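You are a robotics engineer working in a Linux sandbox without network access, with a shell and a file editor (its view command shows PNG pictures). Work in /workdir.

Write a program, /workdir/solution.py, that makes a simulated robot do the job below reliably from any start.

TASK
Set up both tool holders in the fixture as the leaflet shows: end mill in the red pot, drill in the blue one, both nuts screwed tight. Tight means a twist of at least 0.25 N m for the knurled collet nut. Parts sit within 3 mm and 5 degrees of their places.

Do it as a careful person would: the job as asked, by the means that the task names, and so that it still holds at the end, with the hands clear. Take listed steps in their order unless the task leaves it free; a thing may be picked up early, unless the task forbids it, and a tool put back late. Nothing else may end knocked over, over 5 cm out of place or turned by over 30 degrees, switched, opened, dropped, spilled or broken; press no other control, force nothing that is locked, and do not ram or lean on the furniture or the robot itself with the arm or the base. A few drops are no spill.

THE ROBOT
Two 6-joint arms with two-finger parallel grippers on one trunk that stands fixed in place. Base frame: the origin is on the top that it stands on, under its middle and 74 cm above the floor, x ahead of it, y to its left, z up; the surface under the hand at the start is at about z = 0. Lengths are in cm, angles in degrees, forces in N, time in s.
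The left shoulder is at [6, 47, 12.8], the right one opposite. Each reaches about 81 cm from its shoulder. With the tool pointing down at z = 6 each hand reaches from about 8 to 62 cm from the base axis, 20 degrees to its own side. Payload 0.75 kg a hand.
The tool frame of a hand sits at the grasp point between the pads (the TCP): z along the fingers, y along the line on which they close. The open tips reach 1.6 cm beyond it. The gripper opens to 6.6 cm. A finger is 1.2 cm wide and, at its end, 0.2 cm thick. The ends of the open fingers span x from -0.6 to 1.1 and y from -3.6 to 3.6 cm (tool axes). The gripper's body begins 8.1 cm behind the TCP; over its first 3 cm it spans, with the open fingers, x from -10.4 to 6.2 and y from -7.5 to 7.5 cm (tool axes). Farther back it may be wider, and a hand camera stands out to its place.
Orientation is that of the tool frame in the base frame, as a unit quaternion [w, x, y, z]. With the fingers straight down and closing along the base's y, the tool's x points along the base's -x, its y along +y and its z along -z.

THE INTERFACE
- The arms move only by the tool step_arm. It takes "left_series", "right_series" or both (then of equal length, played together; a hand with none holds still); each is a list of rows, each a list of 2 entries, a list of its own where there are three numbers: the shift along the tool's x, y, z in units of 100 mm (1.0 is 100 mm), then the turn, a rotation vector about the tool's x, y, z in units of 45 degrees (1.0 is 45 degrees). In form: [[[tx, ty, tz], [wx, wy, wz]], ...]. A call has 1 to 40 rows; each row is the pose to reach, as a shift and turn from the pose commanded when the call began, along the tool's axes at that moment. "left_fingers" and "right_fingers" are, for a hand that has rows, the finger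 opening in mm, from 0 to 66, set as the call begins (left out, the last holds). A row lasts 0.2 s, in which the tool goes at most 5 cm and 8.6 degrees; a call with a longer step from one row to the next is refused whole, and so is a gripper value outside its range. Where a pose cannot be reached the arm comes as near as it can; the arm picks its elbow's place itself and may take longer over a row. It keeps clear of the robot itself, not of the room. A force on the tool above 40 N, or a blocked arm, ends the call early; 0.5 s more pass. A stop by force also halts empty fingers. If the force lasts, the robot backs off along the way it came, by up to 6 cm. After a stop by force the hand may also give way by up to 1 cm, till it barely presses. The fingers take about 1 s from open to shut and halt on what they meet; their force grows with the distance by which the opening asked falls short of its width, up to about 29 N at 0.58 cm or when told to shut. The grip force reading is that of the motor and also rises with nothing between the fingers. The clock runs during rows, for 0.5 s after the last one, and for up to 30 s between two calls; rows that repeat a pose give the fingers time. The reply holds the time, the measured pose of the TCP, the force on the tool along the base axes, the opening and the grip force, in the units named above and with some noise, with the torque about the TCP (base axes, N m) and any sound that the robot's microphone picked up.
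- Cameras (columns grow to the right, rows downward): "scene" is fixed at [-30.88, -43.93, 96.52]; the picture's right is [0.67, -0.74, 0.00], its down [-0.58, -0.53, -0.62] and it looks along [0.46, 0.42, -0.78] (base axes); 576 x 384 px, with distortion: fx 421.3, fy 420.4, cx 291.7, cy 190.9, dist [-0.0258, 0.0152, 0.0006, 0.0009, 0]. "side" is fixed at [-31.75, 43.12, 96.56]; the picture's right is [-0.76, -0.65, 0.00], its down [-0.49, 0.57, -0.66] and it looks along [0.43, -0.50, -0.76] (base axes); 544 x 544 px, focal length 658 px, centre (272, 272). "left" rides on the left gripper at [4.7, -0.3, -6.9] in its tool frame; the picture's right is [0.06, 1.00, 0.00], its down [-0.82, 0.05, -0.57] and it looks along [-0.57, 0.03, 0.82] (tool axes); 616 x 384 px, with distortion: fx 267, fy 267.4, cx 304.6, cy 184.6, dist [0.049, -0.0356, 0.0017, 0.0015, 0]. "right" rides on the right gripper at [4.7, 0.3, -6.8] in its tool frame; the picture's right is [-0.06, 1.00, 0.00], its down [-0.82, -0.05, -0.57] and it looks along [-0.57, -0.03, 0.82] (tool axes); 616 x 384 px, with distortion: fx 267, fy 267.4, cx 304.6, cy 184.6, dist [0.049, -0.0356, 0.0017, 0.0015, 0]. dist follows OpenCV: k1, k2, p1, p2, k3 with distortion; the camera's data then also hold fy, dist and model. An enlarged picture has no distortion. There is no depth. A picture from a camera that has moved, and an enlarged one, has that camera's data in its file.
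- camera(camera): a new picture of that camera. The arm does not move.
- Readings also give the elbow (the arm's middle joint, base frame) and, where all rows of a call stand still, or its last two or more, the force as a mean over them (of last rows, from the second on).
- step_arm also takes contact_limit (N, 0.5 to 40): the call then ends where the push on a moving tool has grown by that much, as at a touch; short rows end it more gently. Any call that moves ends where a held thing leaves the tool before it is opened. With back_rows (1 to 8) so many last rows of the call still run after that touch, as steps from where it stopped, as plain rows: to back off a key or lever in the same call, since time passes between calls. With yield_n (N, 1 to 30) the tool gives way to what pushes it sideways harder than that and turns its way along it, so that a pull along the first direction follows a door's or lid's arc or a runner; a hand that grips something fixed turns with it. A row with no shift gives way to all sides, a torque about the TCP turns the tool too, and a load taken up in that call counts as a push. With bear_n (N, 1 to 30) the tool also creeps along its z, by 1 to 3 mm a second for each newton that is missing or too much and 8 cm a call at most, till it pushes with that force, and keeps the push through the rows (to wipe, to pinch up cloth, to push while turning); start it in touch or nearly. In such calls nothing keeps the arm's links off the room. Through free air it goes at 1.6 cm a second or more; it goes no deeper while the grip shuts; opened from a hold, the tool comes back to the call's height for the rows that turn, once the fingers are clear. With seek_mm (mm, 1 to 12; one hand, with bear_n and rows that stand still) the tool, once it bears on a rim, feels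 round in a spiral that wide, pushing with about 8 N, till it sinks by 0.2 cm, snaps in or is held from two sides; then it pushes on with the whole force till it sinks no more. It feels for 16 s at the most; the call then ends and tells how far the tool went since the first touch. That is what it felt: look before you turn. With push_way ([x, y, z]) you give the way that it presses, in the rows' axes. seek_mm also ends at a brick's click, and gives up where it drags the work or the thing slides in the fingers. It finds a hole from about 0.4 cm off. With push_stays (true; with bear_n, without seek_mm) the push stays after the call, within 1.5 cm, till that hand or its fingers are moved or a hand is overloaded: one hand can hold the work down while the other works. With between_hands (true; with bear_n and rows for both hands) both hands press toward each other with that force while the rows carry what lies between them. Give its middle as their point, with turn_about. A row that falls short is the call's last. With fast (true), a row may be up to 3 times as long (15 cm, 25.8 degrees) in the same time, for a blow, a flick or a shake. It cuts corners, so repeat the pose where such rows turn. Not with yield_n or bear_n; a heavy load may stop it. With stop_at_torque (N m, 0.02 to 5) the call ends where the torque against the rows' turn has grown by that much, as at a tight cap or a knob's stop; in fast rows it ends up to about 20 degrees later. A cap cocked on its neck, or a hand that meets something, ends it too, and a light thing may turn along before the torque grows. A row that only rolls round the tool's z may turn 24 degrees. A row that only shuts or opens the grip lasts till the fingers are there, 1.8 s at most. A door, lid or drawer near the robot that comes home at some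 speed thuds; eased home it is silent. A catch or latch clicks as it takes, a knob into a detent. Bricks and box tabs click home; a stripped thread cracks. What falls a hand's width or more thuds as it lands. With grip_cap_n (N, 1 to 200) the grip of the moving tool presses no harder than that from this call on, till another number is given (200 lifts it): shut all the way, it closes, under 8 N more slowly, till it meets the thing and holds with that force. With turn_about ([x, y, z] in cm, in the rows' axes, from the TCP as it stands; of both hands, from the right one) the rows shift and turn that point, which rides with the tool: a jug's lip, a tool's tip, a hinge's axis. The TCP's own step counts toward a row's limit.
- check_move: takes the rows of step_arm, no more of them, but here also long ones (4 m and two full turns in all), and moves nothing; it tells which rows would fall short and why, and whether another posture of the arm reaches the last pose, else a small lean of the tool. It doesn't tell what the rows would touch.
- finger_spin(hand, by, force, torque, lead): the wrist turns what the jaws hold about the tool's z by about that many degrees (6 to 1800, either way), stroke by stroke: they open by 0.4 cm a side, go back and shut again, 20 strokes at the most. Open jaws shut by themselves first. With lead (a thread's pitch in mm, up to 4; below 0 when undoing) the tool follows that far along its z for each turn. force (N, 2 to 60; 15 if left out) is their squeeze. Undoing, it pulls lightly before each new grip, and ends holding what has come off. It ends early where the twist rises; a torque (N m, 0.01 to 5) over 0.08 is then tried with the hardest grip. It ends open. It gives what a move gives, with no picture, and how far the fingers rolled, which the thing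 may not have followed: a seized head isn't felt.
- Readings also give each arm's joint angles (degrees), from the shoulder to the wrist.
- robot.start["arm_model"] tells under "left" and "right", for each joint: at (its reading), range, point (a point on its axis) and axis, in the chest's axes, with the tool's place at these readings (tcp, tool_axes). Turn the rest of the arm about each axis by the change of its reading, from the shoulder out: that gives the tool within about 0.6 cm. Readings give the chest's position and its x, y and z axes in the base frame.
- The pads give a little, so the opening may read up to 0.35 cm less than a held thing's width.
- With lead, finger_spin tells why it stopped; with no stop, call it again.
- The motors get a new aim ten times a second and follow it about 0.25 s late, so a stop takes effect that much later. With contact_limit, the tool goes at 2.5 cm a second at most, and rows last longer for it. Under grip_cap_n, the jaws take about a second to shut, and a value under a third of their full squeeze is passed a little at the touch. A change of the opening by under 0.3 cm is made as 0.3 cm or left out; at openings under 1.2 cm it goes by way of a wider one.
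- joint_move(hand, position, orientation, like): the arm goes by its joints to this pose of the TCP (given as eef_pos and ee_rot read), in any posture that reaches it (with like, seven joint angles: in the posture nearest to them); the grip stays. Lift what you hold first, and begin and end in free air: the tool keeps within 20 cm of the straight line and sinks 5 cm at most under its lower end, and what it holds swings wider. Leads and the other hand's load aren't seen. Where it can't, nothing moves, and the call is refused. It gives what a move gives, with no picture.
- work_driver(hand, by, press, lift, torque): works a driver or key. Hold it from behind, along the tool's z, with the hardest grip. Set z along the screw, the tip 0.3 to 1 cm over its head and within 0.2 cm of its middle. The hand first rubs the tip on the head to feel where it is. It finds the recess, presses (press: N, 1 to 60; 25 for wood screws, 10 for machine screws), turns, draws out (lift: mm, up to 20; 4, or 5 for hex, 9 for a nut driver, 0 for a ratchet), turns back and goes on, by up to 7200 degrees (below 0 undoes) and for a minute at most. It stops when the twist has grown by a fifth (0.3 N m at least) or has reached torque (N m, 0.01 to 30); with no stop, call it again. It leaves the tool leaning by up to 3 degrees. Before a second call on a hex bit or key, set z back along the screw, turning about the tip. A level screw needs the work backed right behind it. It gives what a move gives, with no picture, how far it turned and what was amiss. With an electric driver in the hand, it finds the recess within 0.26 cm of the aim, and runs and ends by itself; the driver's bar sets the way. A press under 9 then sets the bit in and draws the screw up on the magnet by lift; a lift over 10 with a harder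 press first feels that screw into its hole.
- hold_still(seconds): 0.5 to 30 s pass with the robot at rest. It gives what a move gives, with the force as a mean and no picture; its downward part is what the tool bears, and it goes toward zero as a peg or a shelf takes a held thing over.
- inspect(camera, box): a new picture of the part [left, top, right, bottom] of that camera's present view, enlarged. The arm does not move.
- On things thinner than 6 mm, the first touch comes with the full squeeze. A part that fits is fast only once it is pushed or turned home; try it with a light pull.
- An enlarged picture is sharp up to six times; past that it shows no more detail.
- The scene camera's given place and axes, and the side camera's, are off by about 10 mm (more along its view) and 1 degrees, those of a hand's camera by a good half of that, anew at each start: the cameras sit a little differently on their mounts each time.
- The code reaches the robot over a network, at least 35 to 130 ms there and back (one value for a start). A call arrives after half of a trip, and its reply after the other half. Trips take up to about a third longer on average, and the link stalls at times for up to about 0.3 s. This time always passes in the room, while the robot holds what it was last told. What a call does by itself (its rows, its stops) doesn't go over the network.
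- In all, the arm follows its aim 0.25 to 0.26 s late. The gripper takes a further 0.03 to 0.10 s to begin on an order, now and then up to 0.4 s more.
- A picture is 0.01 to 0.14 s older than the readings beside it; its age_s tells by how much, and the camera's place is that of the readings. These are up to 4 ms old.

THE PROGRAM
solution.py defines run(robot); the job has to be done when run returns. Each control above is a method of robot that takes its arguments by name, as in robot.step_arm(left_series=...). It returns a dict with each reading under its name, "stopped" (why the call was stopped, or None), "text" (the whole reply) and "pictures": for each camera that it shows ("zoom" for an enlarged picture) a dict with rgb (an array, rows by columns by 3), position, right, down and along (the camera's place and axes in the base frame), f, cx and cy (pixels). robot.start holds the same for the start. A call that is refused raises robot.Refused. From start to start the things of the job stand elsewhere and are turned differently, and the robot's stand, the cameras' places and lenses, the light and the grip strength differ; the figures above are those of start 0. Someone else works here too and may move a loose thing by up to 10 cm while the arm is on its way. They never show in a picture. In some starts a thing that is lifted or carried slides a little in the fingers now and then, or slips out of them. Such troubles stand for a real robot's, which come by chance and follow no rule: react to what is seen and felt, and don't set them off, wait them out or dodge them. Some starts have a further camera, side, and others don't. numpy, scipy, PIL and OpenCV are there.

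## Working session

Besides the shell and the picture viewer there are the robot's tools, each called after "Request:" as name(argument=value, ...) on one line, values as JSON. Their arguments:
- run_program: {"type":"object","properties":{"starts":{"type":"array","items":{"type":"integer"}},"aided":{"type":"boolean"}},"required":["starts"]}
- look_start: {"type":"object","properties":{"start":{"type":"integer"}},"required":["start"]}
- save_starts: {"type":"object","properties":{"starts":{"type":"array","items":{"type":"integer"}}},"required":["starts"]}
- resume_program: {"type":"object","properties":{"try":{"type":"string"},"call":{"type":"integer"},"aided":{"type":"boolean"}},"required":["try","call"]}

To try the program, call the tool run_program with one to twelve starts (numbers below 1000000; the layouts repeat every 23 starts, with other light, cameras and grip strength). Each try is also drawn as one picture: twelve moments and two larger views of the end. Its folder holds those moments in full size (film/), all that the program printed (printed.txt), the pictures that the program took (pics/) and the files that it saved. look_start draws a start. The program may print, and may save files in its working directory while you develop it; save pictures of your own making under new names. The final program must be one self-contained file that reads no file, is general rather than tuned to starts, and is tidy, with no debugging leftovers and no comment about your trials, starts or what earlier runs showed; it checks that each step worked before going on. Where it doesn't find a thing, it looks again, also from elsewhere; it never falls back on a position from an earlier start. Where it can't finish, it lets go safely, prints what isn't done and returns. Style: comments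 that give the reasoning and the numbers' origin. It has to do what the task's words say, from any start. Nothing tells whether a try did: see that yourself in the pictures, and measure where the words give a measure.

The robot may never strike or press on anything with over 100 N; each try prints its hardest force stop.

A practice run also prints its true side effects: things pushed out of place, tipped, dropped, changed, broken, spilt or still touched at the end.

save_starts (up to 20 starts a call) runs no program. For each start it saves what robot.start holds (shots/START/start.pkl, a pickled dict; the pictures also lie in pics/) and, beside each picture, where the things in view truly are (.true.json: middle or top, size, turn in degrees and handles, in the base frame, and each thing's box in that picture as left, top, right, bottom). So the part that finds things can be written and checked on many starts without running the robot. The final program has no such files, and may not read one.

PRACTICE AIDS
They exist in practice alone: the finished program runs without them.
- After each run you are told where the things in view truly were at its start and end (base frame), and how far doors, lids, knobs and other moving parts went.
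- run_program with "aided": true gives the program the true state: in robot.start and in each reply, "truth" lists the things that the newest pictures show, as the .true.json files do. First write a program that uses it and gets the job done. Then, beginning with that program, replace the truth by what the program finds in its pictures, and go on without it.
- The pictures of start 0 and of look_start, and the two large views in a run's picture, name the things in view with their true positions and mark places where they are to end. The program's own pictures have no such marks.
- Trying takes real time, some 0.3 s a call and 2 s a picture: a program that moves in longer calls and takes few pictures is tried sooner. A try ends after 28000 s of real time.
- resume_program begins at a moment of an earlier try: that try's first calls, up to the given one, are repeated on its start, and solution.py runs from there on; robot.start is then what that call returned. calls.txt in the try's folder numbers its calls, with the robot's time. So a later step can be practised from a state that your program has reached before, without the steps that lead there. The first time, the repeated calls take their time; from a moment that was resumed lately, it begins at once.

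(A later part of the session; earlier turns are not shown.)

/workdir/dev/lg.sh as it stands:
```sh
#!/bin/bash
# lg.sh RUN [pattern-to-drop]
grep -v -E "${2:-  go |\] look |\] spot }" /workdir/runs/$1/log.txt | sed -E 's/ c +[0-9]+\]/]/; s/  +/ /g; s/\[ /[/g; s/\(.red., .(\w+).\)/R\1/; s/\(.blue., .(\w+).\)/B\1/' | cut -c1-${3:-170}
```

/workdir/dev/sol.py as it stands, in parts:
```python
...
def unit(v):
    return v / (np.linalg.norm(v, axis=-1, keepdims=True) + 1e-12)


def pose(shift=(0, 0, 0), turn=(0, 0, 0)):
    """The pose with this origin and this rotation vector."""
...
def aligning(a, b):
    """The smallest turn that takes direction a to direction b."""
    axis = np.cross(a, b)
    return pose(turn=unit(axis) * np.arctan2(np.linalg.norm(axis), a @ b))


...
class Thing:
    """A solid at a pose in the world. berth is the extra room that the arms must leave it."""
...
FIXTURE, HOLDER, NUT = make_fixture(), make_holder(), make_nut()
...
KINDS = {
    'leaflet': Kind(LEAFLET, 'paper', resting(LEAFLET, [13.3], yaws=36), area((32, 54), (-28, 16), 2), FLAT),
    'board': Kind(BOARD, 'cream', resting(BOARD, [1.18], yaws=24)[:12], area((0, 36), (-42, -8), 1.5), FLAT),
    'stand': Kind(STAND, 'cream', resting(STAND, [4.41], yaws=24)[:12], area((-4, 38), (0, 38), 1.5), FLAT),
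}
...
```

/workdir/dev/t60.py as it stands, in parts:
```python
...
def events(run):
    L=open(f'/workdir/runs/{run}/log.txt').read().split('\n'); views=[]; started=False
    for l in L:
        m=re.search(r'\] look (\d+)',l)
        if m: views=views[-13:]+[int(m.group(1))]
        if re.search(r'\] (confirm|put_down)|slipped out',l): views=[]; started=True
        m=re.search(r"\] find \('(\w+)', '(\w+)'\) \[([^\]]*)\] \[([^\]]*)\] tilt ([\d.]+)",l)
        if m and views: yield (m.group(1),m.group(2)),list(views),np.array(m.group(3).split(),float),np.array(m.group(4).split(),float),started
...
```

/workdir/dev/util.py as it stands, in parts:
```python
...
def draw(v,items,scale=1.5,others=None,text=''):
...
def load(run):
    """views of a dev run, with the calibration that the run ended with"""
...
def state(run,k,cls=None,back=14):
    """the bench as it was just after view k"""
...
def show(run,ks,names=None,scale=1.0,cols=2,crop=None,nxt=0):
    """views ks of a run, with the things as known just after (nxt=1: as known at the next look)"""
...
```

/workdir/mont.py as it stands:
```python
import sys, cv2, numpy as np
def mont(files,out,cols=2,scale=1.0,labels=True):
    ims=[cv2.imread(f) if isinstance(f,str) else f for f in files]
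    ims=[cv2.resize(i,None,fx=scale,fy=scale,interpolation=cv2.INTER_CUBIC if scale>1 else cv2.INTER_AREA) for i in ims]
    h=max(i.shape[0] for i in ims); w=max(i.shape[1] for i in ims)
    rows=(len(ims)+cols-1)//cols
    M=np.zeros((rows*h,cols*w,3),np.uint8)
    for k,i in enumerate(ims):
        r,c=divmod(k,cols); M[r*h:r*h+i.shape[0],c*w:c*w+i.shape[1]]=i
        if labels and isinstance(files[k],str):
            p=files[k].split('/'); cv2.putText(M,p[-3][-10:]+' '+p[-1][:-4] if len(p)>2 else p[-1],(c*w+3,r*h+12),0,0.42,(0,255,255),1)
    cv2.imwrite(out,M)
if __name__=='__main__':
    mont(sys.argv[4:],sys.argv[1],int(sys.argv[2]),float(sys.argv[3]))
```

Request:
run_program(starts=[12,13,14,15,16,17], aided=true)

```text
start 12: the program ran to its end; ended at 705 s after 312 calls; force stops 0; side effects: none; picture: runs/029_start12/film.png
truly, at the start (base frame, cm): tightening fixture middle [13.0, -4.0, 5.0], turned -90.0 degrees; tool holder middle [8.6, 12.8, 3.4], turned 161.0 degrees; red collet middle [10.5, -22.1, 2.5], turned -108.0 degrees; end mill middle [22.9, -26.2, 4.9], turned -108.0 degrees; tool holder middle [18.6, 8.4, 2.1], turned 159.0 degrees; blue collet middle [8.3, -28.8, 2.5], turned -108.0 degrees; twist drill middle [20.7, -32.9, 4.9], turned -108.0 degrees; knurled collet nut middle [16.8, -24.2, 3.3], turned -108.0 degrees; knurled collet nut middle [14.6, -30.9, 3.3], turned -108.0 degrees; tool set leaflet middle [40.1, -16.2, 13.3], turned -88.0 degrees; collet board middle [15.3, -27.4, 1.2], turned -108.0 degrees
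truly, at the end (base frame, cm): tightening fixture middle [13.0, -4.0, 5.0], turned -90.0 degrees; tool holder middle [13.0, 0.5, 8.4], turned 90.0 degrees; red collet middle [13.0, 0.5, 14.3], turned -102.0 degrees; end mill middle [13.0, 0.5, 15.5], turned 168.0 degrees; tool holder middle [13.0, -8.5, 8.4], turned 91.0 degrees; blue collet middle [13.0, -8.5, 14.3], turned -99.0 degrees; twist drill middle [24.3, -25.0, 2.4], turned -123.0 degrees; knurled collet nut middle [13.0, 0.5, 15.7], turned -82.0 degrees; knurled collet nut middle [14.6, -30.9, 3.3], turned -108.0 degrees; tool set leaflet middle [40.1, -16.2, 13.3], turned -88.0 degrees; collet board middle [15.3, -27.4, 1.2], turned -108.0 degrees
Not done: drill, nut for the blue pot

start 13: the program ran to its end; ended at 1347 s after 536 calls; force stops 0; side effects: holder was dropped, not set down; blue collet was dropped, not set down; picture: runs/029_start13/film.png
truly, at the start (base frame, cm): tightening fixture middle [13.0, -4.1, 5.0], turned -90.0 degrees; tool holder middle [-5.0, 19.6, 2.3], turned -5.0 degrees; red collet middle [13.1, -20.1, 2.5], turned -95.0 degrees; end mill middle [26.1, -21.2, 4.9], turned -95.0 degrees; tool holder middle [19.2, 12.4, 2.1], turned 2.0 degrees; blue collet middle [10.1, -33.0, 1.7], turned -173.0 degrees; twist drill middle [25.5, -28.1, 4.9], turned -95.0 degrees; knurled collet nut middle [19.7, -20.6, 3.3], turned -95.0 degrees; knurled collet nut middle [19.1, -27.6, 3.3], turned -95.0 degrees; collet board middle [19.0, -24.1, 1.2], turned -95.0 degrees; tool set leaflet middle [43.0, -7.8, 13.3], turned -93.0 degrees; taper stand middle [17.6, 20.6, 4.3], turned -79.0 degrees
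truly, at the end (base frame, cm): tightening fixture middle [13.0, -4.1, 5.0], turned -90.0 degrees; tool holder middle [13.0, -8.6, 8.4], turned 90.0 degrees; red collet middle [12.9, 0.9, 15.7], turned -31.0 degrees; end mill middle [26.1, -21.2, 4.9], turned -95.0 degrees; tool holder middle [13.0, 0.5, 8.4], turned 90.0 degrees; blue collet middle [12.9, -8.6, 14.3], turned -128.0 degrees; twist drill middle [12.9, -8.6, 15.5], turned 0.0 degrees; knurled collet nut middle [19.7, -20.7, 3.3], turned -95.0 degrees; knurled collet nut middle [13.0, -8.6, 15.7], turned -69.0 degrees; collet board middle [19.0, -24.1, 1.2], turned -95.0 degrees; tool set leaflet middle [43.0, -7.8, 13.3], turned -93.0 degrees; taper stand middle [17.6, 20.6, 4.3], turned -79.0 degrees
Not done: collet for the red pot, end mill, nut for the red pot

start 14: the program ran to its end; ended at 1023 s after 380 calls; force stops 0; side effects: none; picture: runs/029_start14/film.png
truly, at the start (base frame, cm): tightening fixture middle [13.0, -4.0, 5.0], turned -90.0 degrees; tool holder middle [10.9, 17.1, 6.5], turned 69.0 degrees; red collet middle [9.2, -25.5, 2.5], turned -82.0 degrees; end mill middle [22.0, -23.6, 4.9], turned -82.0 degrees; tool holder middle [18.9, 10.4, 2.3], turned 85.0 degrees; blue collet middle [10.2, -32.4, 2.5], turned -82.0 degrees; twist drill middle [23.0, -30.6, 4.9], turned -82.0 degrees; knurled collet nut middle [15.7, -24.5, 3.3], turned -82.0 degrees; knurled collet nut middle [16.7, -31.5, 3.3], turned -82.0 degrees; collet board middle [15.8, -28.1, 1.2], turned -82.0 degrees; tool set leaflet middle [45.2, -17.6, 13.3], turned -91.0 degrees; taper stand middle [20.1, 16.0, 4.3], turned -102.0 degrees
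truly, at the end (base frame, cm): tightening fixture middle [13.0, -4.0, 5.0], turned -90.0 degrees; tool holder middle [13.0, -8.5, 8.4], turned 90.0 degrees; red collet middle [13.0, 0.5, 14.3], turned -84.0 degrees; end mill middle [13.0, 0.5, 15.5], turned -56.0 degrees; tool holder middle [13.0, 0.5, 8.4], turned 89.0 degrees; blue collet middle [12.8, -20.3, 1.7], turned 78.0 degrees; twist drill middle [23.0, -30.6, 4.9], turned -82.0 degrees; knurled collet nut middle [13.0, 0.4, 15.7], turned 54.0 degrees; knurled collet nut middle [16.7, -31.5, 3.3], turned -82.0 degrees; tool set leaflet middle [45.9, -17.8, 13.3], turned -93.0 degrees; collet board middle [15.8, -28.1, 1.2], turned -82.0 degrees
Not done: collet for the blue pot, drill, nut for the blue pot

start 15: the program ran to its end; ended at 560 s after 247 calls; force stops 0; side effects: none; picture: runs/029_start15/film.png
truly, at the start (base frame, cm): tightening fixture middle [13.0, -4.0, 5.0], turned -90.0 degrees; tool holder middle [12.3, 20.1, 6.4], turned 117.0 degrees; red collet middle [9.9, -24.1, 2.5], turned -97.0 degrees; end mill middle [22.8, -25.7, 4.9], turned -97.0 degrees; tool holder middle [26.6, 32.5, 2.1], turned 153.0 degrees; blue collet middle [9.1, -31.0, 2.5], turned -97.0 degrees; twist drill middle [22.0, -32.6, 4.9], turned -97.0 degrees; knurled collet nut middle [16.5, -24.9, 3.3], turned -97.0 degrees; knurled collet nut middle [15.6, -31.8, 3.3], turned -97.0 degrees; collet board middle [15.7, -28.3, 1.2], turned -97.0 degrees
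truly, at the end (base frame, cm): tightening fixture middle [13.0, -4.0, 5.0], turned -90.0 degrees; tool holder middle [19.1, 46.3, 2.1], turned 5.0 degrees; red collet middle [13.0, 0.5, 14.3], turned -92.0 degrees; end mill middle [13.0, 0.5, 15.5], turned 7.0 degrees; tool holder middle [13.0, 0.5, 8.4], turned -91.0 degrees; blue collet middle [9.1, -31.0, 2.5], turned -97.0 degrees; twist drill middle [22.0, -32.6, 4.9], turned -97.0 degrees; knurled collet nut middle [13.0, 0.5, 15.7], turned -80.0 degrees; knurled collet nut middle [15.6, -31.9, 3.3], turned -97.0 degrees; collet board middle [15.7, -28.3, 1.2], turned -97.0 degrees
Not done: holder for the blue pot, collet for the blue pot, drill, nut for the blue pot

start 16: the program ran to its end; ended at 809 s after 384 calls; force stops 0; side effects: none; picture: runs/029_start16/film.png
truly, at the start (base frame, cm): tightening fixture middle [13.0, -4.0, 5.0], turned -90.0 degrees; tool holder middle [7.7, 26.8, 2.1], turned -169.0 degrees; red collet middle [6.8, -21.4, 2.5], turned -90.0 degrees; end mill middle [19.8, -21.3, 4.9], turned -90.0 degrees; tool holder middle [18.2, 5.8, 2.9], turned -143.0 degrees; blue collet middle [6.8, -28.4, 2.5], turned -90.0 degrees; twist drill middle [19.8, -28.3, 4.9], turned -90.0 degrees; knurled collet nut middle [13.4, -21.3, 3.3], turned -90.0 degrees; knurled collet nut middle [13.4, -28.3, 3.3], turned -90.0 degrees; tool set leaflet middle [41.5, -12.7, 13.3], turned -99.0 degrees; collet board middle [13.0, -24.8, 1.2], turned -90.0 degrees
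truly, at the end (base frame, cm): tightening fixture middle [13.0, -4.0, 5.0], turned -90.0 degrees; tool holder middle [13.0, 0.5, 8.4], turned -90.0 degrees; red collet middle [13.0, 0.5, 14.3], turned -89.0 degrees; end mill middle [13.0, 0.5, 15.5], turned -79.0 degrees; tool holder middle [13.0, -8.6, 8.4], turned -91.0 degrees; blue collet middle [13.3, -15.2, 1.1], turned -101.0 degrees; twist drill middle [19.8, -28.3, 4.9], turned -90.0 degrees; knurled collet nut middle [13.0, 0.5, 15.7], turned -33.0 degrees; knurled collet nut middle [13.4, -28.3, 3.3], turned -90.0 degrees; tool set leaflet middle [41.8, -14.6, 13.3], turned -98.0 degrees; collet board middle [13.0, -24.9, 1.2], turned -90.0 degrees
Not done: collet for the blue pot, drill, nut for the blue pot

start 17: the program ran to its end; ended at 918 s after 444 calls; force stops 0; side effects: none; picture: runs/029_start17/film.png
truly, at the start (base frame, cm): tightening fixture middle [13.0, -4.0, 5.0], turned -90.0 degrees; tool holder middle [0.4, 29.8, 2.1], turned -148.0 degrees; red collet middle [27.3, -32.9, 1.7], turned 156.0 degrees; end mill middle [18.8, -20.7, 4.9], turned -75.0 degrees; tool holder middle [27.9, 22.9, 2.1], turned -50.0 degrees; blue collet middle [8.1, -30.9, 2.5], turned -75.0 degrees; twist drill middle [20.6, -27.4, 4.9], turned -75.0 degrees; knurled collet nut middle [12.6, -22.4, 3.3], turned -75.0 degrees; knurled collet nut middle [14.5, -29.1, 3.3], turned -75.0 degrees; collet board middle [13.2, -25.9, 1.2], turned -75.0 degrees; taper stand middle [15.6, 14.1, 4.3], turned -94.0 degrees
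truly, at the end (base frame, cm): tightening fixture middle [13.0, -4.0, 5.0], turned -90.0 degrees; tool holder middle [13.0, -8.5, 8.4], turned -90.0 degrees; red collet middle [13.0, 0.5, 14.3], turned -3.0 degrees; end mill middle [12.9, 0.5, 15.5], turned -71.0 degrees; tool holder middle [13.0, 0.5, 8.4], turned 90.0 degrees; blue collet middle [13.0, -8.5, 14.3], turned -74.0 degrees; twist drill middle [13.0, -8.5, 15.5], turned -32.0 degrees; knurled collet nut middle [13.0, 0.5, 15.7], turned -39.0 degrees; knurled collet nut middle [13.0, -8.5, 15.7], turned -57.0 degrees; collet board middle [13.2, -25.9, 1.2], turned -75.0 degrees
Both tool holders are set up.
```

```bash
cd /workdir; for s in 12 13 14 15 16 17; do echo "== $s"; bash dev/lg.sh 029_start$s "  go |nudge" 150 | grep -E "CHAOS|PRINT|\] find|put_down|shift_fix" | grep -vE "was stopped \(chaos|slipped out" | awk -F'[][ ]+' '$2>=45' | sed -E 's/^\[([0-9]+) [0-9.]+\]/\1/; s/PRINT the //; s/ for the (red|blue) pot//; s/\] \[[^]]*\] tilt/] tilt/' | awk '{k=$0; sub(/^[0-9]+ /,"",k); if(k!=p) print; p=k}' | head -48; done
```

```text
== 12
80 holder is no longer where it was
82 find Rholder [4.03 8.54 2.36] tilt 90.7
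85 left arm was stopped (out of reach)
91 find Rholder [3.95 8.44 2.26] tilt 89.6
147 CHAOS drop Bcollet tcp [10.08 -19.51 20.48]
168 find Bcollet [10.21 -19.32 3.78] tilt 0.0
200 CHAOS drop Rcollet tcp [12.75 0.93 20.14]
227 CHAOS drop Bcutter tcp [21.05 -23.06 20.95]
238 find Bcutter [24.25 -24.54 2.39] tilt 90.9
238 fingers cannot get at the drill
238 find Bcutter [24.22 -24.52 2.41] tilt 94.4
238 fingers cannot get at the drill
238 find Bcutter [24.25 -24.54 2.39] tilt 90.8
238 fingers cannot get at the drill
238 find Bcutter [24.23 -24.54 2.4 ] tilt 94.8
238 fingers cannot get at the drill
238 find Bcutter [24.25 -24.54 2.39] tilt 91.3
238 fingers cannot get at the drill
238 find Bcutter [24.22 -24.52 2.42] tilt 93.6
238 fingers cannot get at the drill
246 CHAOS drop Rcutter tcp [23.18 -25.57 10.05]
257 find Rcutter [20.68 -29.51 2.63] tilt 88.0
312 PRINT Not done: drill, nut
== 13
53 find Bholder [-2.39 32.73 2.03] tilt 90.0
59 PRINT no clear way for the left arm
62 CHAOS drop Bholder tcp [13.58 -3.09 26.68]
80 find Bholder [3.53 -8.18 1.98] tilt 75.5
83 right arm was stopped (out of reach)
89 find Bholder [3.64 -8.2 1.9 ] tilt 76.1
101 put_down Bholder [-9.28 -25. 2.3 ] tilt 90.0
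105 find Bholder [-3.22 -22.68 2.09] tilt 89.1
162 put_down Rholder [45.16 30.37 2.3 ] tilt 90.0
166 find Rholder [40.02 26.66 2.06] tilt 89.9
226 right arm was stopped (stopped in row 6 (right hand): the held thing left the tool; the commanded pose is now the measured one)
237 find Bcollet [9.99 -33.08 1.7 ] tilt 0.0
244 CHAOS drop Bcollet tcp [10.84 -24.28 15.65]
259 find Bcollet [7.44 -23.74 1.17] tilt 81.5
264 right arm was stopped (stopped in row 7 (right hand): the held thing left the tool; the commanded pose is now the measured one)
275 find Bcollet [6.08 -22.83 1.13] tilt 82.2
283 CHAOS drop Bcollet tcp [8.17 -11.58 25.21]
328 find Bcollet [-12.66 -23.88 1.13] tilt 83.8
359 CHAOS drop Rcollet tcp [13.18 -0.14 20.42]
416 collet is not to be seen
424 CHAOS drop Bcutter tcp [20.52 -14.44 20.8 ]
441 find Bcutter [20.16 -14.62 4.1 ] tilt 0.0
474 right arm was stopped (stopped in row 7 (right hand): the held thing left the tool; the commanded pose is now the measured one)
487 find Bnut [20.25 -25.85 3.28] tilt 0.0
493 CHAOS drop Bnut tcp [20.47 -25.51 8.25]
504 find Bnut [20.26 -25.79 3.28] tilt 0.0
536 PRINT Not done: collet, end mill, nut for the red pot
== 14
81 CHAOS drop Rholder tcp [-5.55 16.01 7.91]
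92 find Rholder [-4.34 14.26 2.04] tilt 90.3
101 CHAOS drop Rholder tcp [13.52 0.68 18.93]
142 CHAOS drop Bcollet tcp [12.93 -14.03 21.27]
161 find Bcollet [12.92 -20.31 1.57] tilt 179.1
161 fingers cannot get at the collet
161 find Bcollet [12.92 -20.31 1.56] tilt 179.0
161 fingers cannot get at the collet
161 find Bcollet [12.93 -20.31 1.58] tilt 179.1
161 fingers cannot get at the collet
161 find Bcollet [12.92 -20.31 1.56] tilt 179.1
161 fingers cannot get at the collet
161 find Bcollet [12.92 -20.31 1.56] tilt 179.1
161 fingers cannot get at the collet
161 find Bcollet [12.93 -20.31 1.57] tilt 179.1
161 fingers cannot get at the collet
168 CHAOS drop Rcollet tcp [13.07 0.7 20.18]
197 CHAOS drop Rcutter tcp [13.11 0.86 20.47]
226 CHAOS drop Rnut tcp [15.66 -7.05 25.06]
321 find Rnut [31.26 -6.19 1.06] tilt 174.7
323 PRINT no clear way for the right arm
329 find Rnut [31.22 -6.27 1.15] tilt 177.4
342 put_down Rnut [-1.55 -25.44 2.06] tilt 90.0
346 find Rnut [-2.94 -25.66 2.05] tilt 89.9
380 PRINT Not done: collet, drill, nut for the blue pot
== 15
52 find Bholder [17.84 46.29 2.09] tilt 75.0
52 fingers cannot get at the holder
54 find Bholder [17.81 46.28 1.9 ] tilt 75.0
54 fingers cannot get at the holder
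54 find Bholder [17.83 46.25 1.97] tilt 74.8
54 fingers cannot get at the holder
54 find Bholder [17.83 46.26 1.97] tilt 74.8
54 fingers cannot get at the holder
54 find Bholder [17.83 46.26 1.97] tilt 74.8
54 fingers cannot get at the holder
54 find Bholder [17.86 46.25 2.04] tilt 74.6
54 fingers cannot get at the holder
66 put_down Rholder [39.07 40.87 2.3 ] tilt 90.0
70 find Rholder [34.44 36.54 1.81] tilt 89.3
81 CHAOS drop Rholder tcp [13.31 0.38 17.49]
145 CHAOS drop Rcutter tcp [23.16 -22.21 19.04]
158 find Rcutter [23.75 -18.17 0.81] tilt 98.8
166 fixture is not to be seen where it was
175 end mill did not go in
247 PRINT Not done: holder, collet for the blue pot, drill, nut for the blue pot
== 16
51 find Bholder [39.51 9.17 2.09] tilt 89.4
57 CHAOS drop Bholder tcp [35.89 10.31 9.8 ]
68 find Bholder [35.46 8.67 1.8 ] tilt 76.9
125 CHAOS drop Rholder tcp [8.28 22.6 14.64]
142 find Rholder [17.66 39.08 2.17] tilt 90.0
149 PRINT no clear way for the left arm
154 left arm was stopped (stopped in row 6 (left hand): the held thing left the tool; the commanded pose is now the measured one)
163 find Rholder [25.4 30.11 2.14] tilt 90.1
221 right arm was stopped (stopped in row 6 (right hand): the held thing left the tool; the commanded pose is now the measured one)
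230 find Bcollet [6.04 -28.22 2.5 ] tilt 0.0
238 CHAOS drop Bcollet tcp [7.55 -21.82 19.47]
249 find Bcollet [8.42 -24.32 3.3 ] tilt 81.4
257 CHAOS drop Bcollet tcp [9.78 -11.67 20.67]
280 find Bcollet [12.83 -15.13 1.17] tilt 80.6
280 fingers cannot get at the collet
280 find Bcollet [12.82 -15.14 1.17] tilt 80.7
280 fingers cannot get at the collet
280 find Bcollet [12.82 -15.14 1.17] tilt 80.7
280 fingers cannot get at the collet
280 find Bcollet [12.83 -15.13 1.17] tilt 80.6
280 fingers cannot get at the collet
311 CHAOS drop Rcutter tcp [12.75 0.69 20.81]
322 end mill did not go in
348 right arm was stopped (stopped in row 5 (right hand): the held thing left the tool; the commanded pose is now the measured one)
357 find Rnut [12.88 -21.23 3.28] tilt 0.0
368 CHAOS drop Rnut tcp [12.66 0.9 23.08]
384 PRINT Not done: collet, drill, nut for the blue pot
== 17
91 CHAOS drop Rholder tcp [35.44 35.63 5.06]
102 put_down Rholder [45.12 45.78 2.3 ] tilt 90.0
102 holder cannot be held over its pot like that
106 find Rholder [41.12 40.6 1.99] tilt 90.4
183 CHAOS drop Rcollet tcp [27.63 -32.12 12.41]
196 find Rcollet [28.99 -31.24 1.06] tilt 82.5
204 CHAOS drop Rcollet tcp [15.68 -0.33 27.16]
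239 find Rcollet [29.9 3.38 1.72] tilt 179.2
253 put_down Rcollet [36.29 -37.81 1.27] tilt 90.0
259 find Rcollet [35.42 -36.3 1.11] tilt 81.1
272 CHAOS drop Rcollet tcp [14.27 0.28 15.84]
326 CHAOS drop Rcutter tcp [12.81 0.87 21.94]
383 CHAOS drop Rnut tcp [12.44 -21.63 20.62]
396 find Rnut [8.07 -16.24 1.16] tilt 177.8
403 CHAOS drop Rnut tcp [27.5 -33.97 12.52]
416 find Rnut [30.61 -43.76 1.2 ] tilt 0.0
444 PRINT Both tool holders are set up.
```

```bash
cd /workdir/dev && cat > t64.py <<'EOF'
from t60 import *
cases=[('029_start12',('blue','cutter'),238),('029_start14',('blue','collet'),161),('029_start15',('blue','holder'),52),('029_start16',('blue','collet'),280)]
def case(run,name,n):
    b,R=load(run); K=max(i for i,r in enumerate(R['views']) if r['n']<=n)
    h,R=state(run,K,Job); h.things={k:Thing(FIXTURE if k=='fixture' else KINDS[k].solid,T) for k,T in R['views'][K+1]['things'].items()}
    for nm,ks,mid,foot,st in events(run):
        if nm==name and ks[-1]==K: h.things[name]=Thing(KINDS[name].solid,pose(foot)@aligning(Z,unit(mid-foot)))
    for k,T in R['views'][K]['things'].items(): h.things[k]=Thing(FIXTURE if k=='fixture' else KINDS[k].solid,T)
    return h,K
if __name__=='__main__':
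    ims=[]
    for run,name,n in cases:
        h,K=case(run,name,n); ims.append(draw(h.views[-1],[(h.things[name].solid,h.things[name].T)],1.0,text=run))
    cv2.imwrite('/tmp/a.png',np.vstack([np.hstack(ims[i:i+2]) for i in range(0,len(ims),2)]))
EOF
python3 t64.py; cd ..; bash dev/lg.sh 029_start15 "  go |nudge|\] look |\] spot " 150 | awk -F'[][ ]+' '$2<=52' | tail -16
```

```text
[32 142.2] confirm True [11.68 20.72 -0.16] tilt 7.6 (0.73, 188, 0.14) TRUE d [0.69 0.24 0.16] tilt 7
[33 145.0] settle 0.08 miss [-0.01 0.04 -0.17] n 0
[34 146.7] fingers [0] -> 4.56 33.2 z 8.84
[36 148.9] measure foot [5.63 0.06 7.12] slant 40.4 side -0.7 | [11.74 20.7 6.71] tilt 6.6 alike 1* w 4.56 TRUE d [0.65 0.24 0.18] tilt 7
[37 153.0] CHAOS drop Bholder tcp [14.26 19.24 19.33]
[39 155.6] fingers [0] -> 0.0 25.2 z 21.88
[39 155.6] PRINT the left arm was stopped (chaos)
[40 156.4] fingers [0] -> 0.0 26.1 z 21.90
[41 157.8] fingers [0.4] -> 0.4 0.0 z 21.92
[42 159.1] fingers [5.6] -> 5.56 0.1 z 21.95
[42 159.1] PRINT the holder for the blue pot slipped out of the fingers
[43 160.5] fingers [6.6] -> 6.55 0.0 z 21.92
[52 178.0] find Bholder [17.84 46.29 2.09] [17.39 52.5 0.42] tilt 75.0
[52 178.0] choose Bholder True None
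[52 178.0] choose Bholder False None
[52 178.0] PRINT the fingers cannot get at the holder for the blue pot
```

View /tmp/a.png

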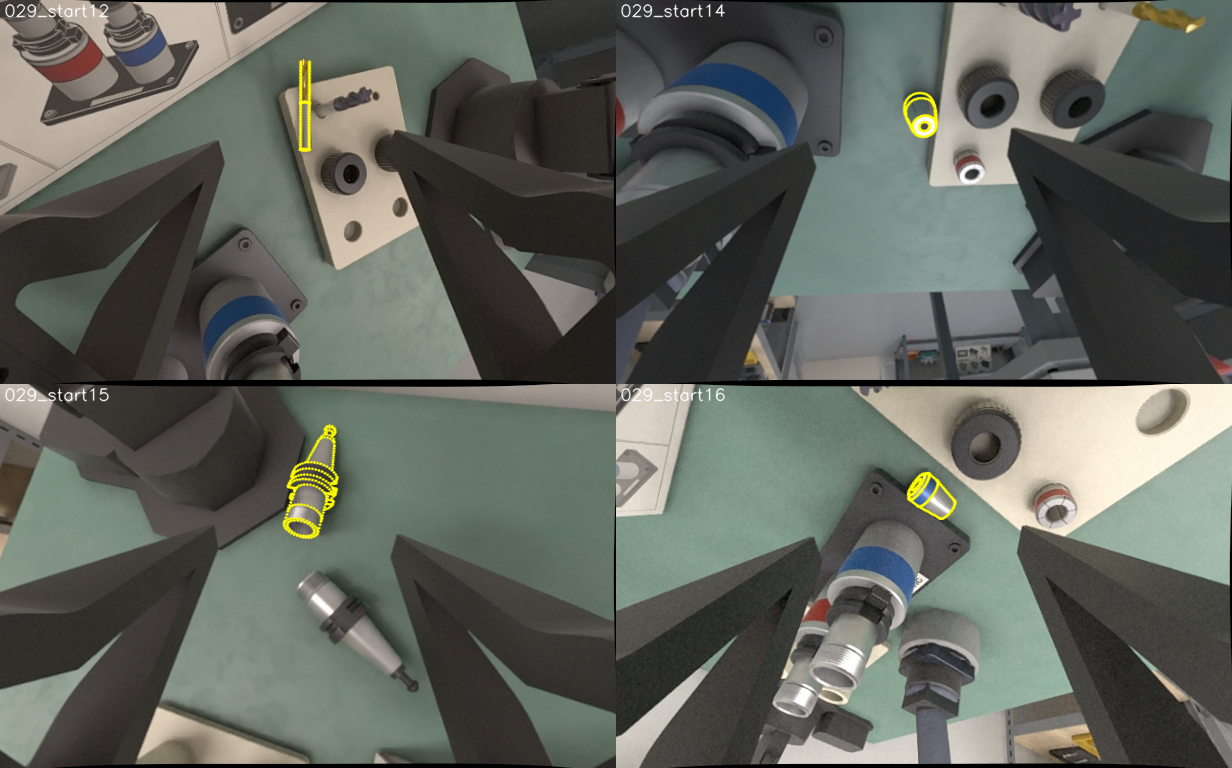

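```bash
cd /workdir && bash dev/lg.sh 029_start13 "  go |nudge|fingers" 150 | awk -F'[][ ]+' '$2>=359 && $2<=392' | head -36; cd dev; cat t52.py; python3 t52.py 029_start14 029_start16
```

```text
[359 914.4] CHAOS drop Rcollet tcp [13.18 -0.14 20.42]
[361 916.5] PRINT the right arm was stopped (chaos)
[368 927.1] look 107 right tcp [19.1 -4.25 29.21] q [63. 21. 51. 23. 109. -15.] anch True (0.87, 225, 0.12)
[370 930.2] look 108 right tcp [8.66 -4.32 29.2 ] q [93. 8. 70. -14. 93. 42.] anch True (0.88, 144, 0.05)
[370 930.2] inspect Rcollet False [0.32 -0.01 12.26] tilt 2.4 yaw 12 (0.46, 299, 0.06) ag -0.98 TRUE foot 14.0 off 0.5 tilt 49 yaw 59 fix [13.0, -4.1]
[372 933.1] look 109 right tcp [13.15 -3.98 26.9 ] q [81. 7. 74. -1. 86. 17.] anch True (0.88, 141, 0.03)
[374 935.9] look 110 right tcp [15.58 -7.85 24.87] q [65. -8. 102. 26. 63. -35.] anch True (0.89, 85, 0.02)
[374 935.9] inspect Rcollet False [-0.25 0.07 12.16] tilt 5.2 yaw 2 (0.44, 266, 0.15) ag -0.98 TRUE foot 14.0 off 0.5 tilt 49 yaw 59 fix [13.0, -4.1] 
[374 935.9] spot Rcollet False None None
[376 941.2] look 111 right tcp [15.17 -20.1 26.96] q [58. -26. 111. 20. 79. -32.] anch True (0.93, 261, 0.03)
[376 941.2] spot Rcollet False None None
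[378 946.6] look 112 right tcp [27.23 -17.07 18.87] q [40. 2. 100. 29. 83. -78.] anch True (0.91, 308, 0.03)
[378 946.6] spot Rcollet False None None
[380 954.1] look 113 right tcp [28.41 -3.71 23.69] q [50. 34. 44. 35. 110. -146.] anch True (0.9, 297, 0.04)
[380 954.1] spot Rcollet False None None
[382 963.3] look 114 right tcp [32.68 -41.67 21.98] q [0. -1. 98. 16. 109. -73.] anch True (0.89, 133, 0.09)
[382 963.3] spot Rcollet False None None
[384 970.8] look 115 right tcp [13.13 -42.73 22.96] q [-7. -38. 129. 17. 118. -23.] anch False (1.0, 28, 0.04)
[384 970.8] spot Rcollet False None None
[386 978.1] look 116 right tcp [12.7 -35.29 28.61] q [36. -31. 112. 19. 119. 39.] anch True (0.95, 209, 0.08)
[386 978.1] spot Rcollet False (array([22.94, 23.87, 3.47]), 90) None
[389 989.8] look 117 left tcp [30.95 22.53 18.68] q [-32. 13. 87. -22. 103. -96.] anch False (0.0, 0, 0.0)
[389 989.8] spot Rcollet False None None
[391 999.1] look 118 left tcp [42.77 28.08 29.22] q [-16. 7. 73. -24. 94. -99.] anch False (0.0, 0, 0.0)
[391 999.1] spot Rcollet False None None
from util import *
for run in sys.argv[1:]:
    R=pickle.load(open(f'/workdir/runs/{run}/rec.pkl','rb')); last={}
    for k,r in enumerate(R['views']):
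        for t in r['truth'] or ():
            if any(w in t['name'] for w in ('leaflet','stand','board','fixture')):
                now=np.r_[t['centre'],t['yaw']]
                if t['name'] in last and np.abs(now-last[t['name']][0]).max()>0.11: print(run,t['name'],'calls',last[t['name']][1],r['n'],last[t['name']][0],now,'| est',r['things'].get('leaflet',np.eye(4))[:3,3])
                last[t['name']]=now,r['n']
029_start14 tool set leaflet calls 225 235 [ 45.2 -17.6  13.3 -91. ] [ 45.9 -17.8  13.3 -93. ] | est [ 44.98 -18.    -0.03]
029_start16 tool set leaflet calls 37 47 [ 41.5 -12.7  13.3 -99. ] [ 41.8 -14.2  13.3 -99. ] | est [ 40.95 -13.06   0.04]
029_start16 tool set leaflet calls 53 66 [ 41.8 -14.2  13.3 -99. ] [ 41.8 -14.6  13.3 -98. ] | est [ 40.95 -13.06   0.04]
```

```bash
cd /workdir && bash dev/lg.sh 029_start16 "nudge|fingers|\] spot" 150 | awk -F'[][ ]+' '$2>=33 && $2<=48'; bash dev/lg.sh 029_start14 "nudge|fingers|\] spot" 150 | awk -F'[][ ]+' '$2>=224 && $2<=236'; cd dev; python3 - <<'EOF'
from util import *
cv2.imwrite('/tmp/a.png',show('029_start13',[107,108,109,110],names=['none'],crop=(100,0,516,300)))
EOF
```

```text
[34 135.3] go l v 8 tcp [17.19 6.94 11.68] err [-0.01 0.11 -0.15] dq [-0.03 0.06 0.18 0.19 -0.01 -0.1 ] F [-0. 1. -12.] M 0.09
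[35 135.3] look 15 left tcp [17.2 6.99 11.7 ] q [-63. 12. 97. -25. 72. -20.] anch True (0.78, 104, 0.08)
[35 135.3] measure foot [-8.09 -0.03 0.93] slant -90.4 side 0.2 | [22.96 1.56 9.79] tilt 83.0 alike 1* w 4.55 TRUE d [0.07 0.13 0.12] tilt 83
[36 140.6] go l v 15 tcp [34.65 20.52 10.05] err [-0.3 0. -0.23] dq [-0.22 0.1 0.34 -0.15 0.1 0.17] F [2. -0. -1.] M 0.01
[37 140.6] look 16 left tcp [34.67 20.51 10.01] q [-40. 11. 101. -4. 71. -62.] anch False (0.0, 0, 0.0)
[37 140.6] measure foot [-7.98 -0.03 0.85] slant -90.3 side 0.3 | [42.3 22.84 9.04] tilt 89.4 alike 2* w 4.55 TRUE d [-0.22 0.33 0.1 ] tilt 90
[38 142.9] CHAOS drop Bholder tcp [34.66 20.53 9.58]
[40 145.7] go l v 6 tcp [34.79 20.5 6.99] err [0.35 0.21 4.09] dq [0.64 -3.97 -3.02 0. 6.63 0.45] F [-3. 2. 0.] M 0.04
[40 145.7] PRINT the left arm was stopped (chaos)
[45 151.9] go l v 10 tcp [34.8 20.67 13.04] err [-0.07 0.11 -0.89] dq [0.06 1.06 0.34 -0.02 -0.09 -0.14] F [-2. -1. -6.] M -0.02
[46 154.4] go l v 20 tcp [29.18 16.96 25.35] err [-0. -0.04 -0.88] dq [-0.09 0.69 0.83 0.08 -0.33 -0.02] F [-1. 0. -6.] M 0.05
[47 154.4] look 17 left tcp [29.22 16.94 25.37] q [-43. 6. 78. -17. 101. -74.] anch False (0.0, 0, 0.0)
[48 157.4] go l v 20 tcp [35.74 18.69 21.6 ] err [0.03 0.02 0. ] dq [-0.05 0.1 -0.21 0.26 0.17 -0.2 ] F [9. -4. 5.] M -0.1
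[224 515.7] go r v 8 tcp [16. -24.28 7.2 ] err [-0.01 -0.06 -0.09] dq [-0.05 -0.03 0.23 0. -0.23 -0.34] F [-1. -0. -8.] M 0.03
[225 515.7] look 64 right tcp [15.98 -24.28 7.2 ] q [67. -11. 134. -2. 58. 2.] anch False (0.82, 34, 0.05)
[225 515.7] measure foot [0.29 0. 2.22] slant -0.4 side -0.0 | [15.85 -24.56 4.98] tilt 0.2 alike 1* w 4.03 TRUE d [-0.15 -0.04 0.02] tilt 0
[226 519.7] CHAOS drop Rnut tcp [15.66 -7.05 25.06]
[227 520.9] !! step_arm None ['heard: thud']
[228 522.3] go r v 15 tcp [13.3 0. 23.51] err [0.25 -0.81 0.3 ] dq [-0.49 -1.97 2.66 0.13 -0.63 0.3 ] F [-1. -10. -4.] M -0.01
[228 522.3] PRINT the right arm was stopped (chaos)
[233 528.9] go r v 10 tcp [13.41 0.48 27.66] err [0.07 0.43 -0.84] dq [-0.01 2.15 -2.08 0. 1.05 -0.09] F [-3. -19. -12.] M -0.03
[234 531.6] go r v 20 tcp [16.03 -4.73 29.02] err [0.04 0.39 -0.63] dq [0.35 1.22 -0.59 -0.55 0.25 0.14] F [3. 14. 8.] M 0.01
[235 531.6] look 65 right tcp [16.04 -4.7 28.98] q [74. 11. 65. 5. 96. -48.] anch True (0.85, 185, 0.03)
[236 534.3] go r v 20 tcp [11.73 -3.03 27.46] err [0.02 0.15 -0.39] dq [-0.23 0.41 0.07 0.48 -0.22 -0.14] F [-0. 5. 5.] M -0.05
```

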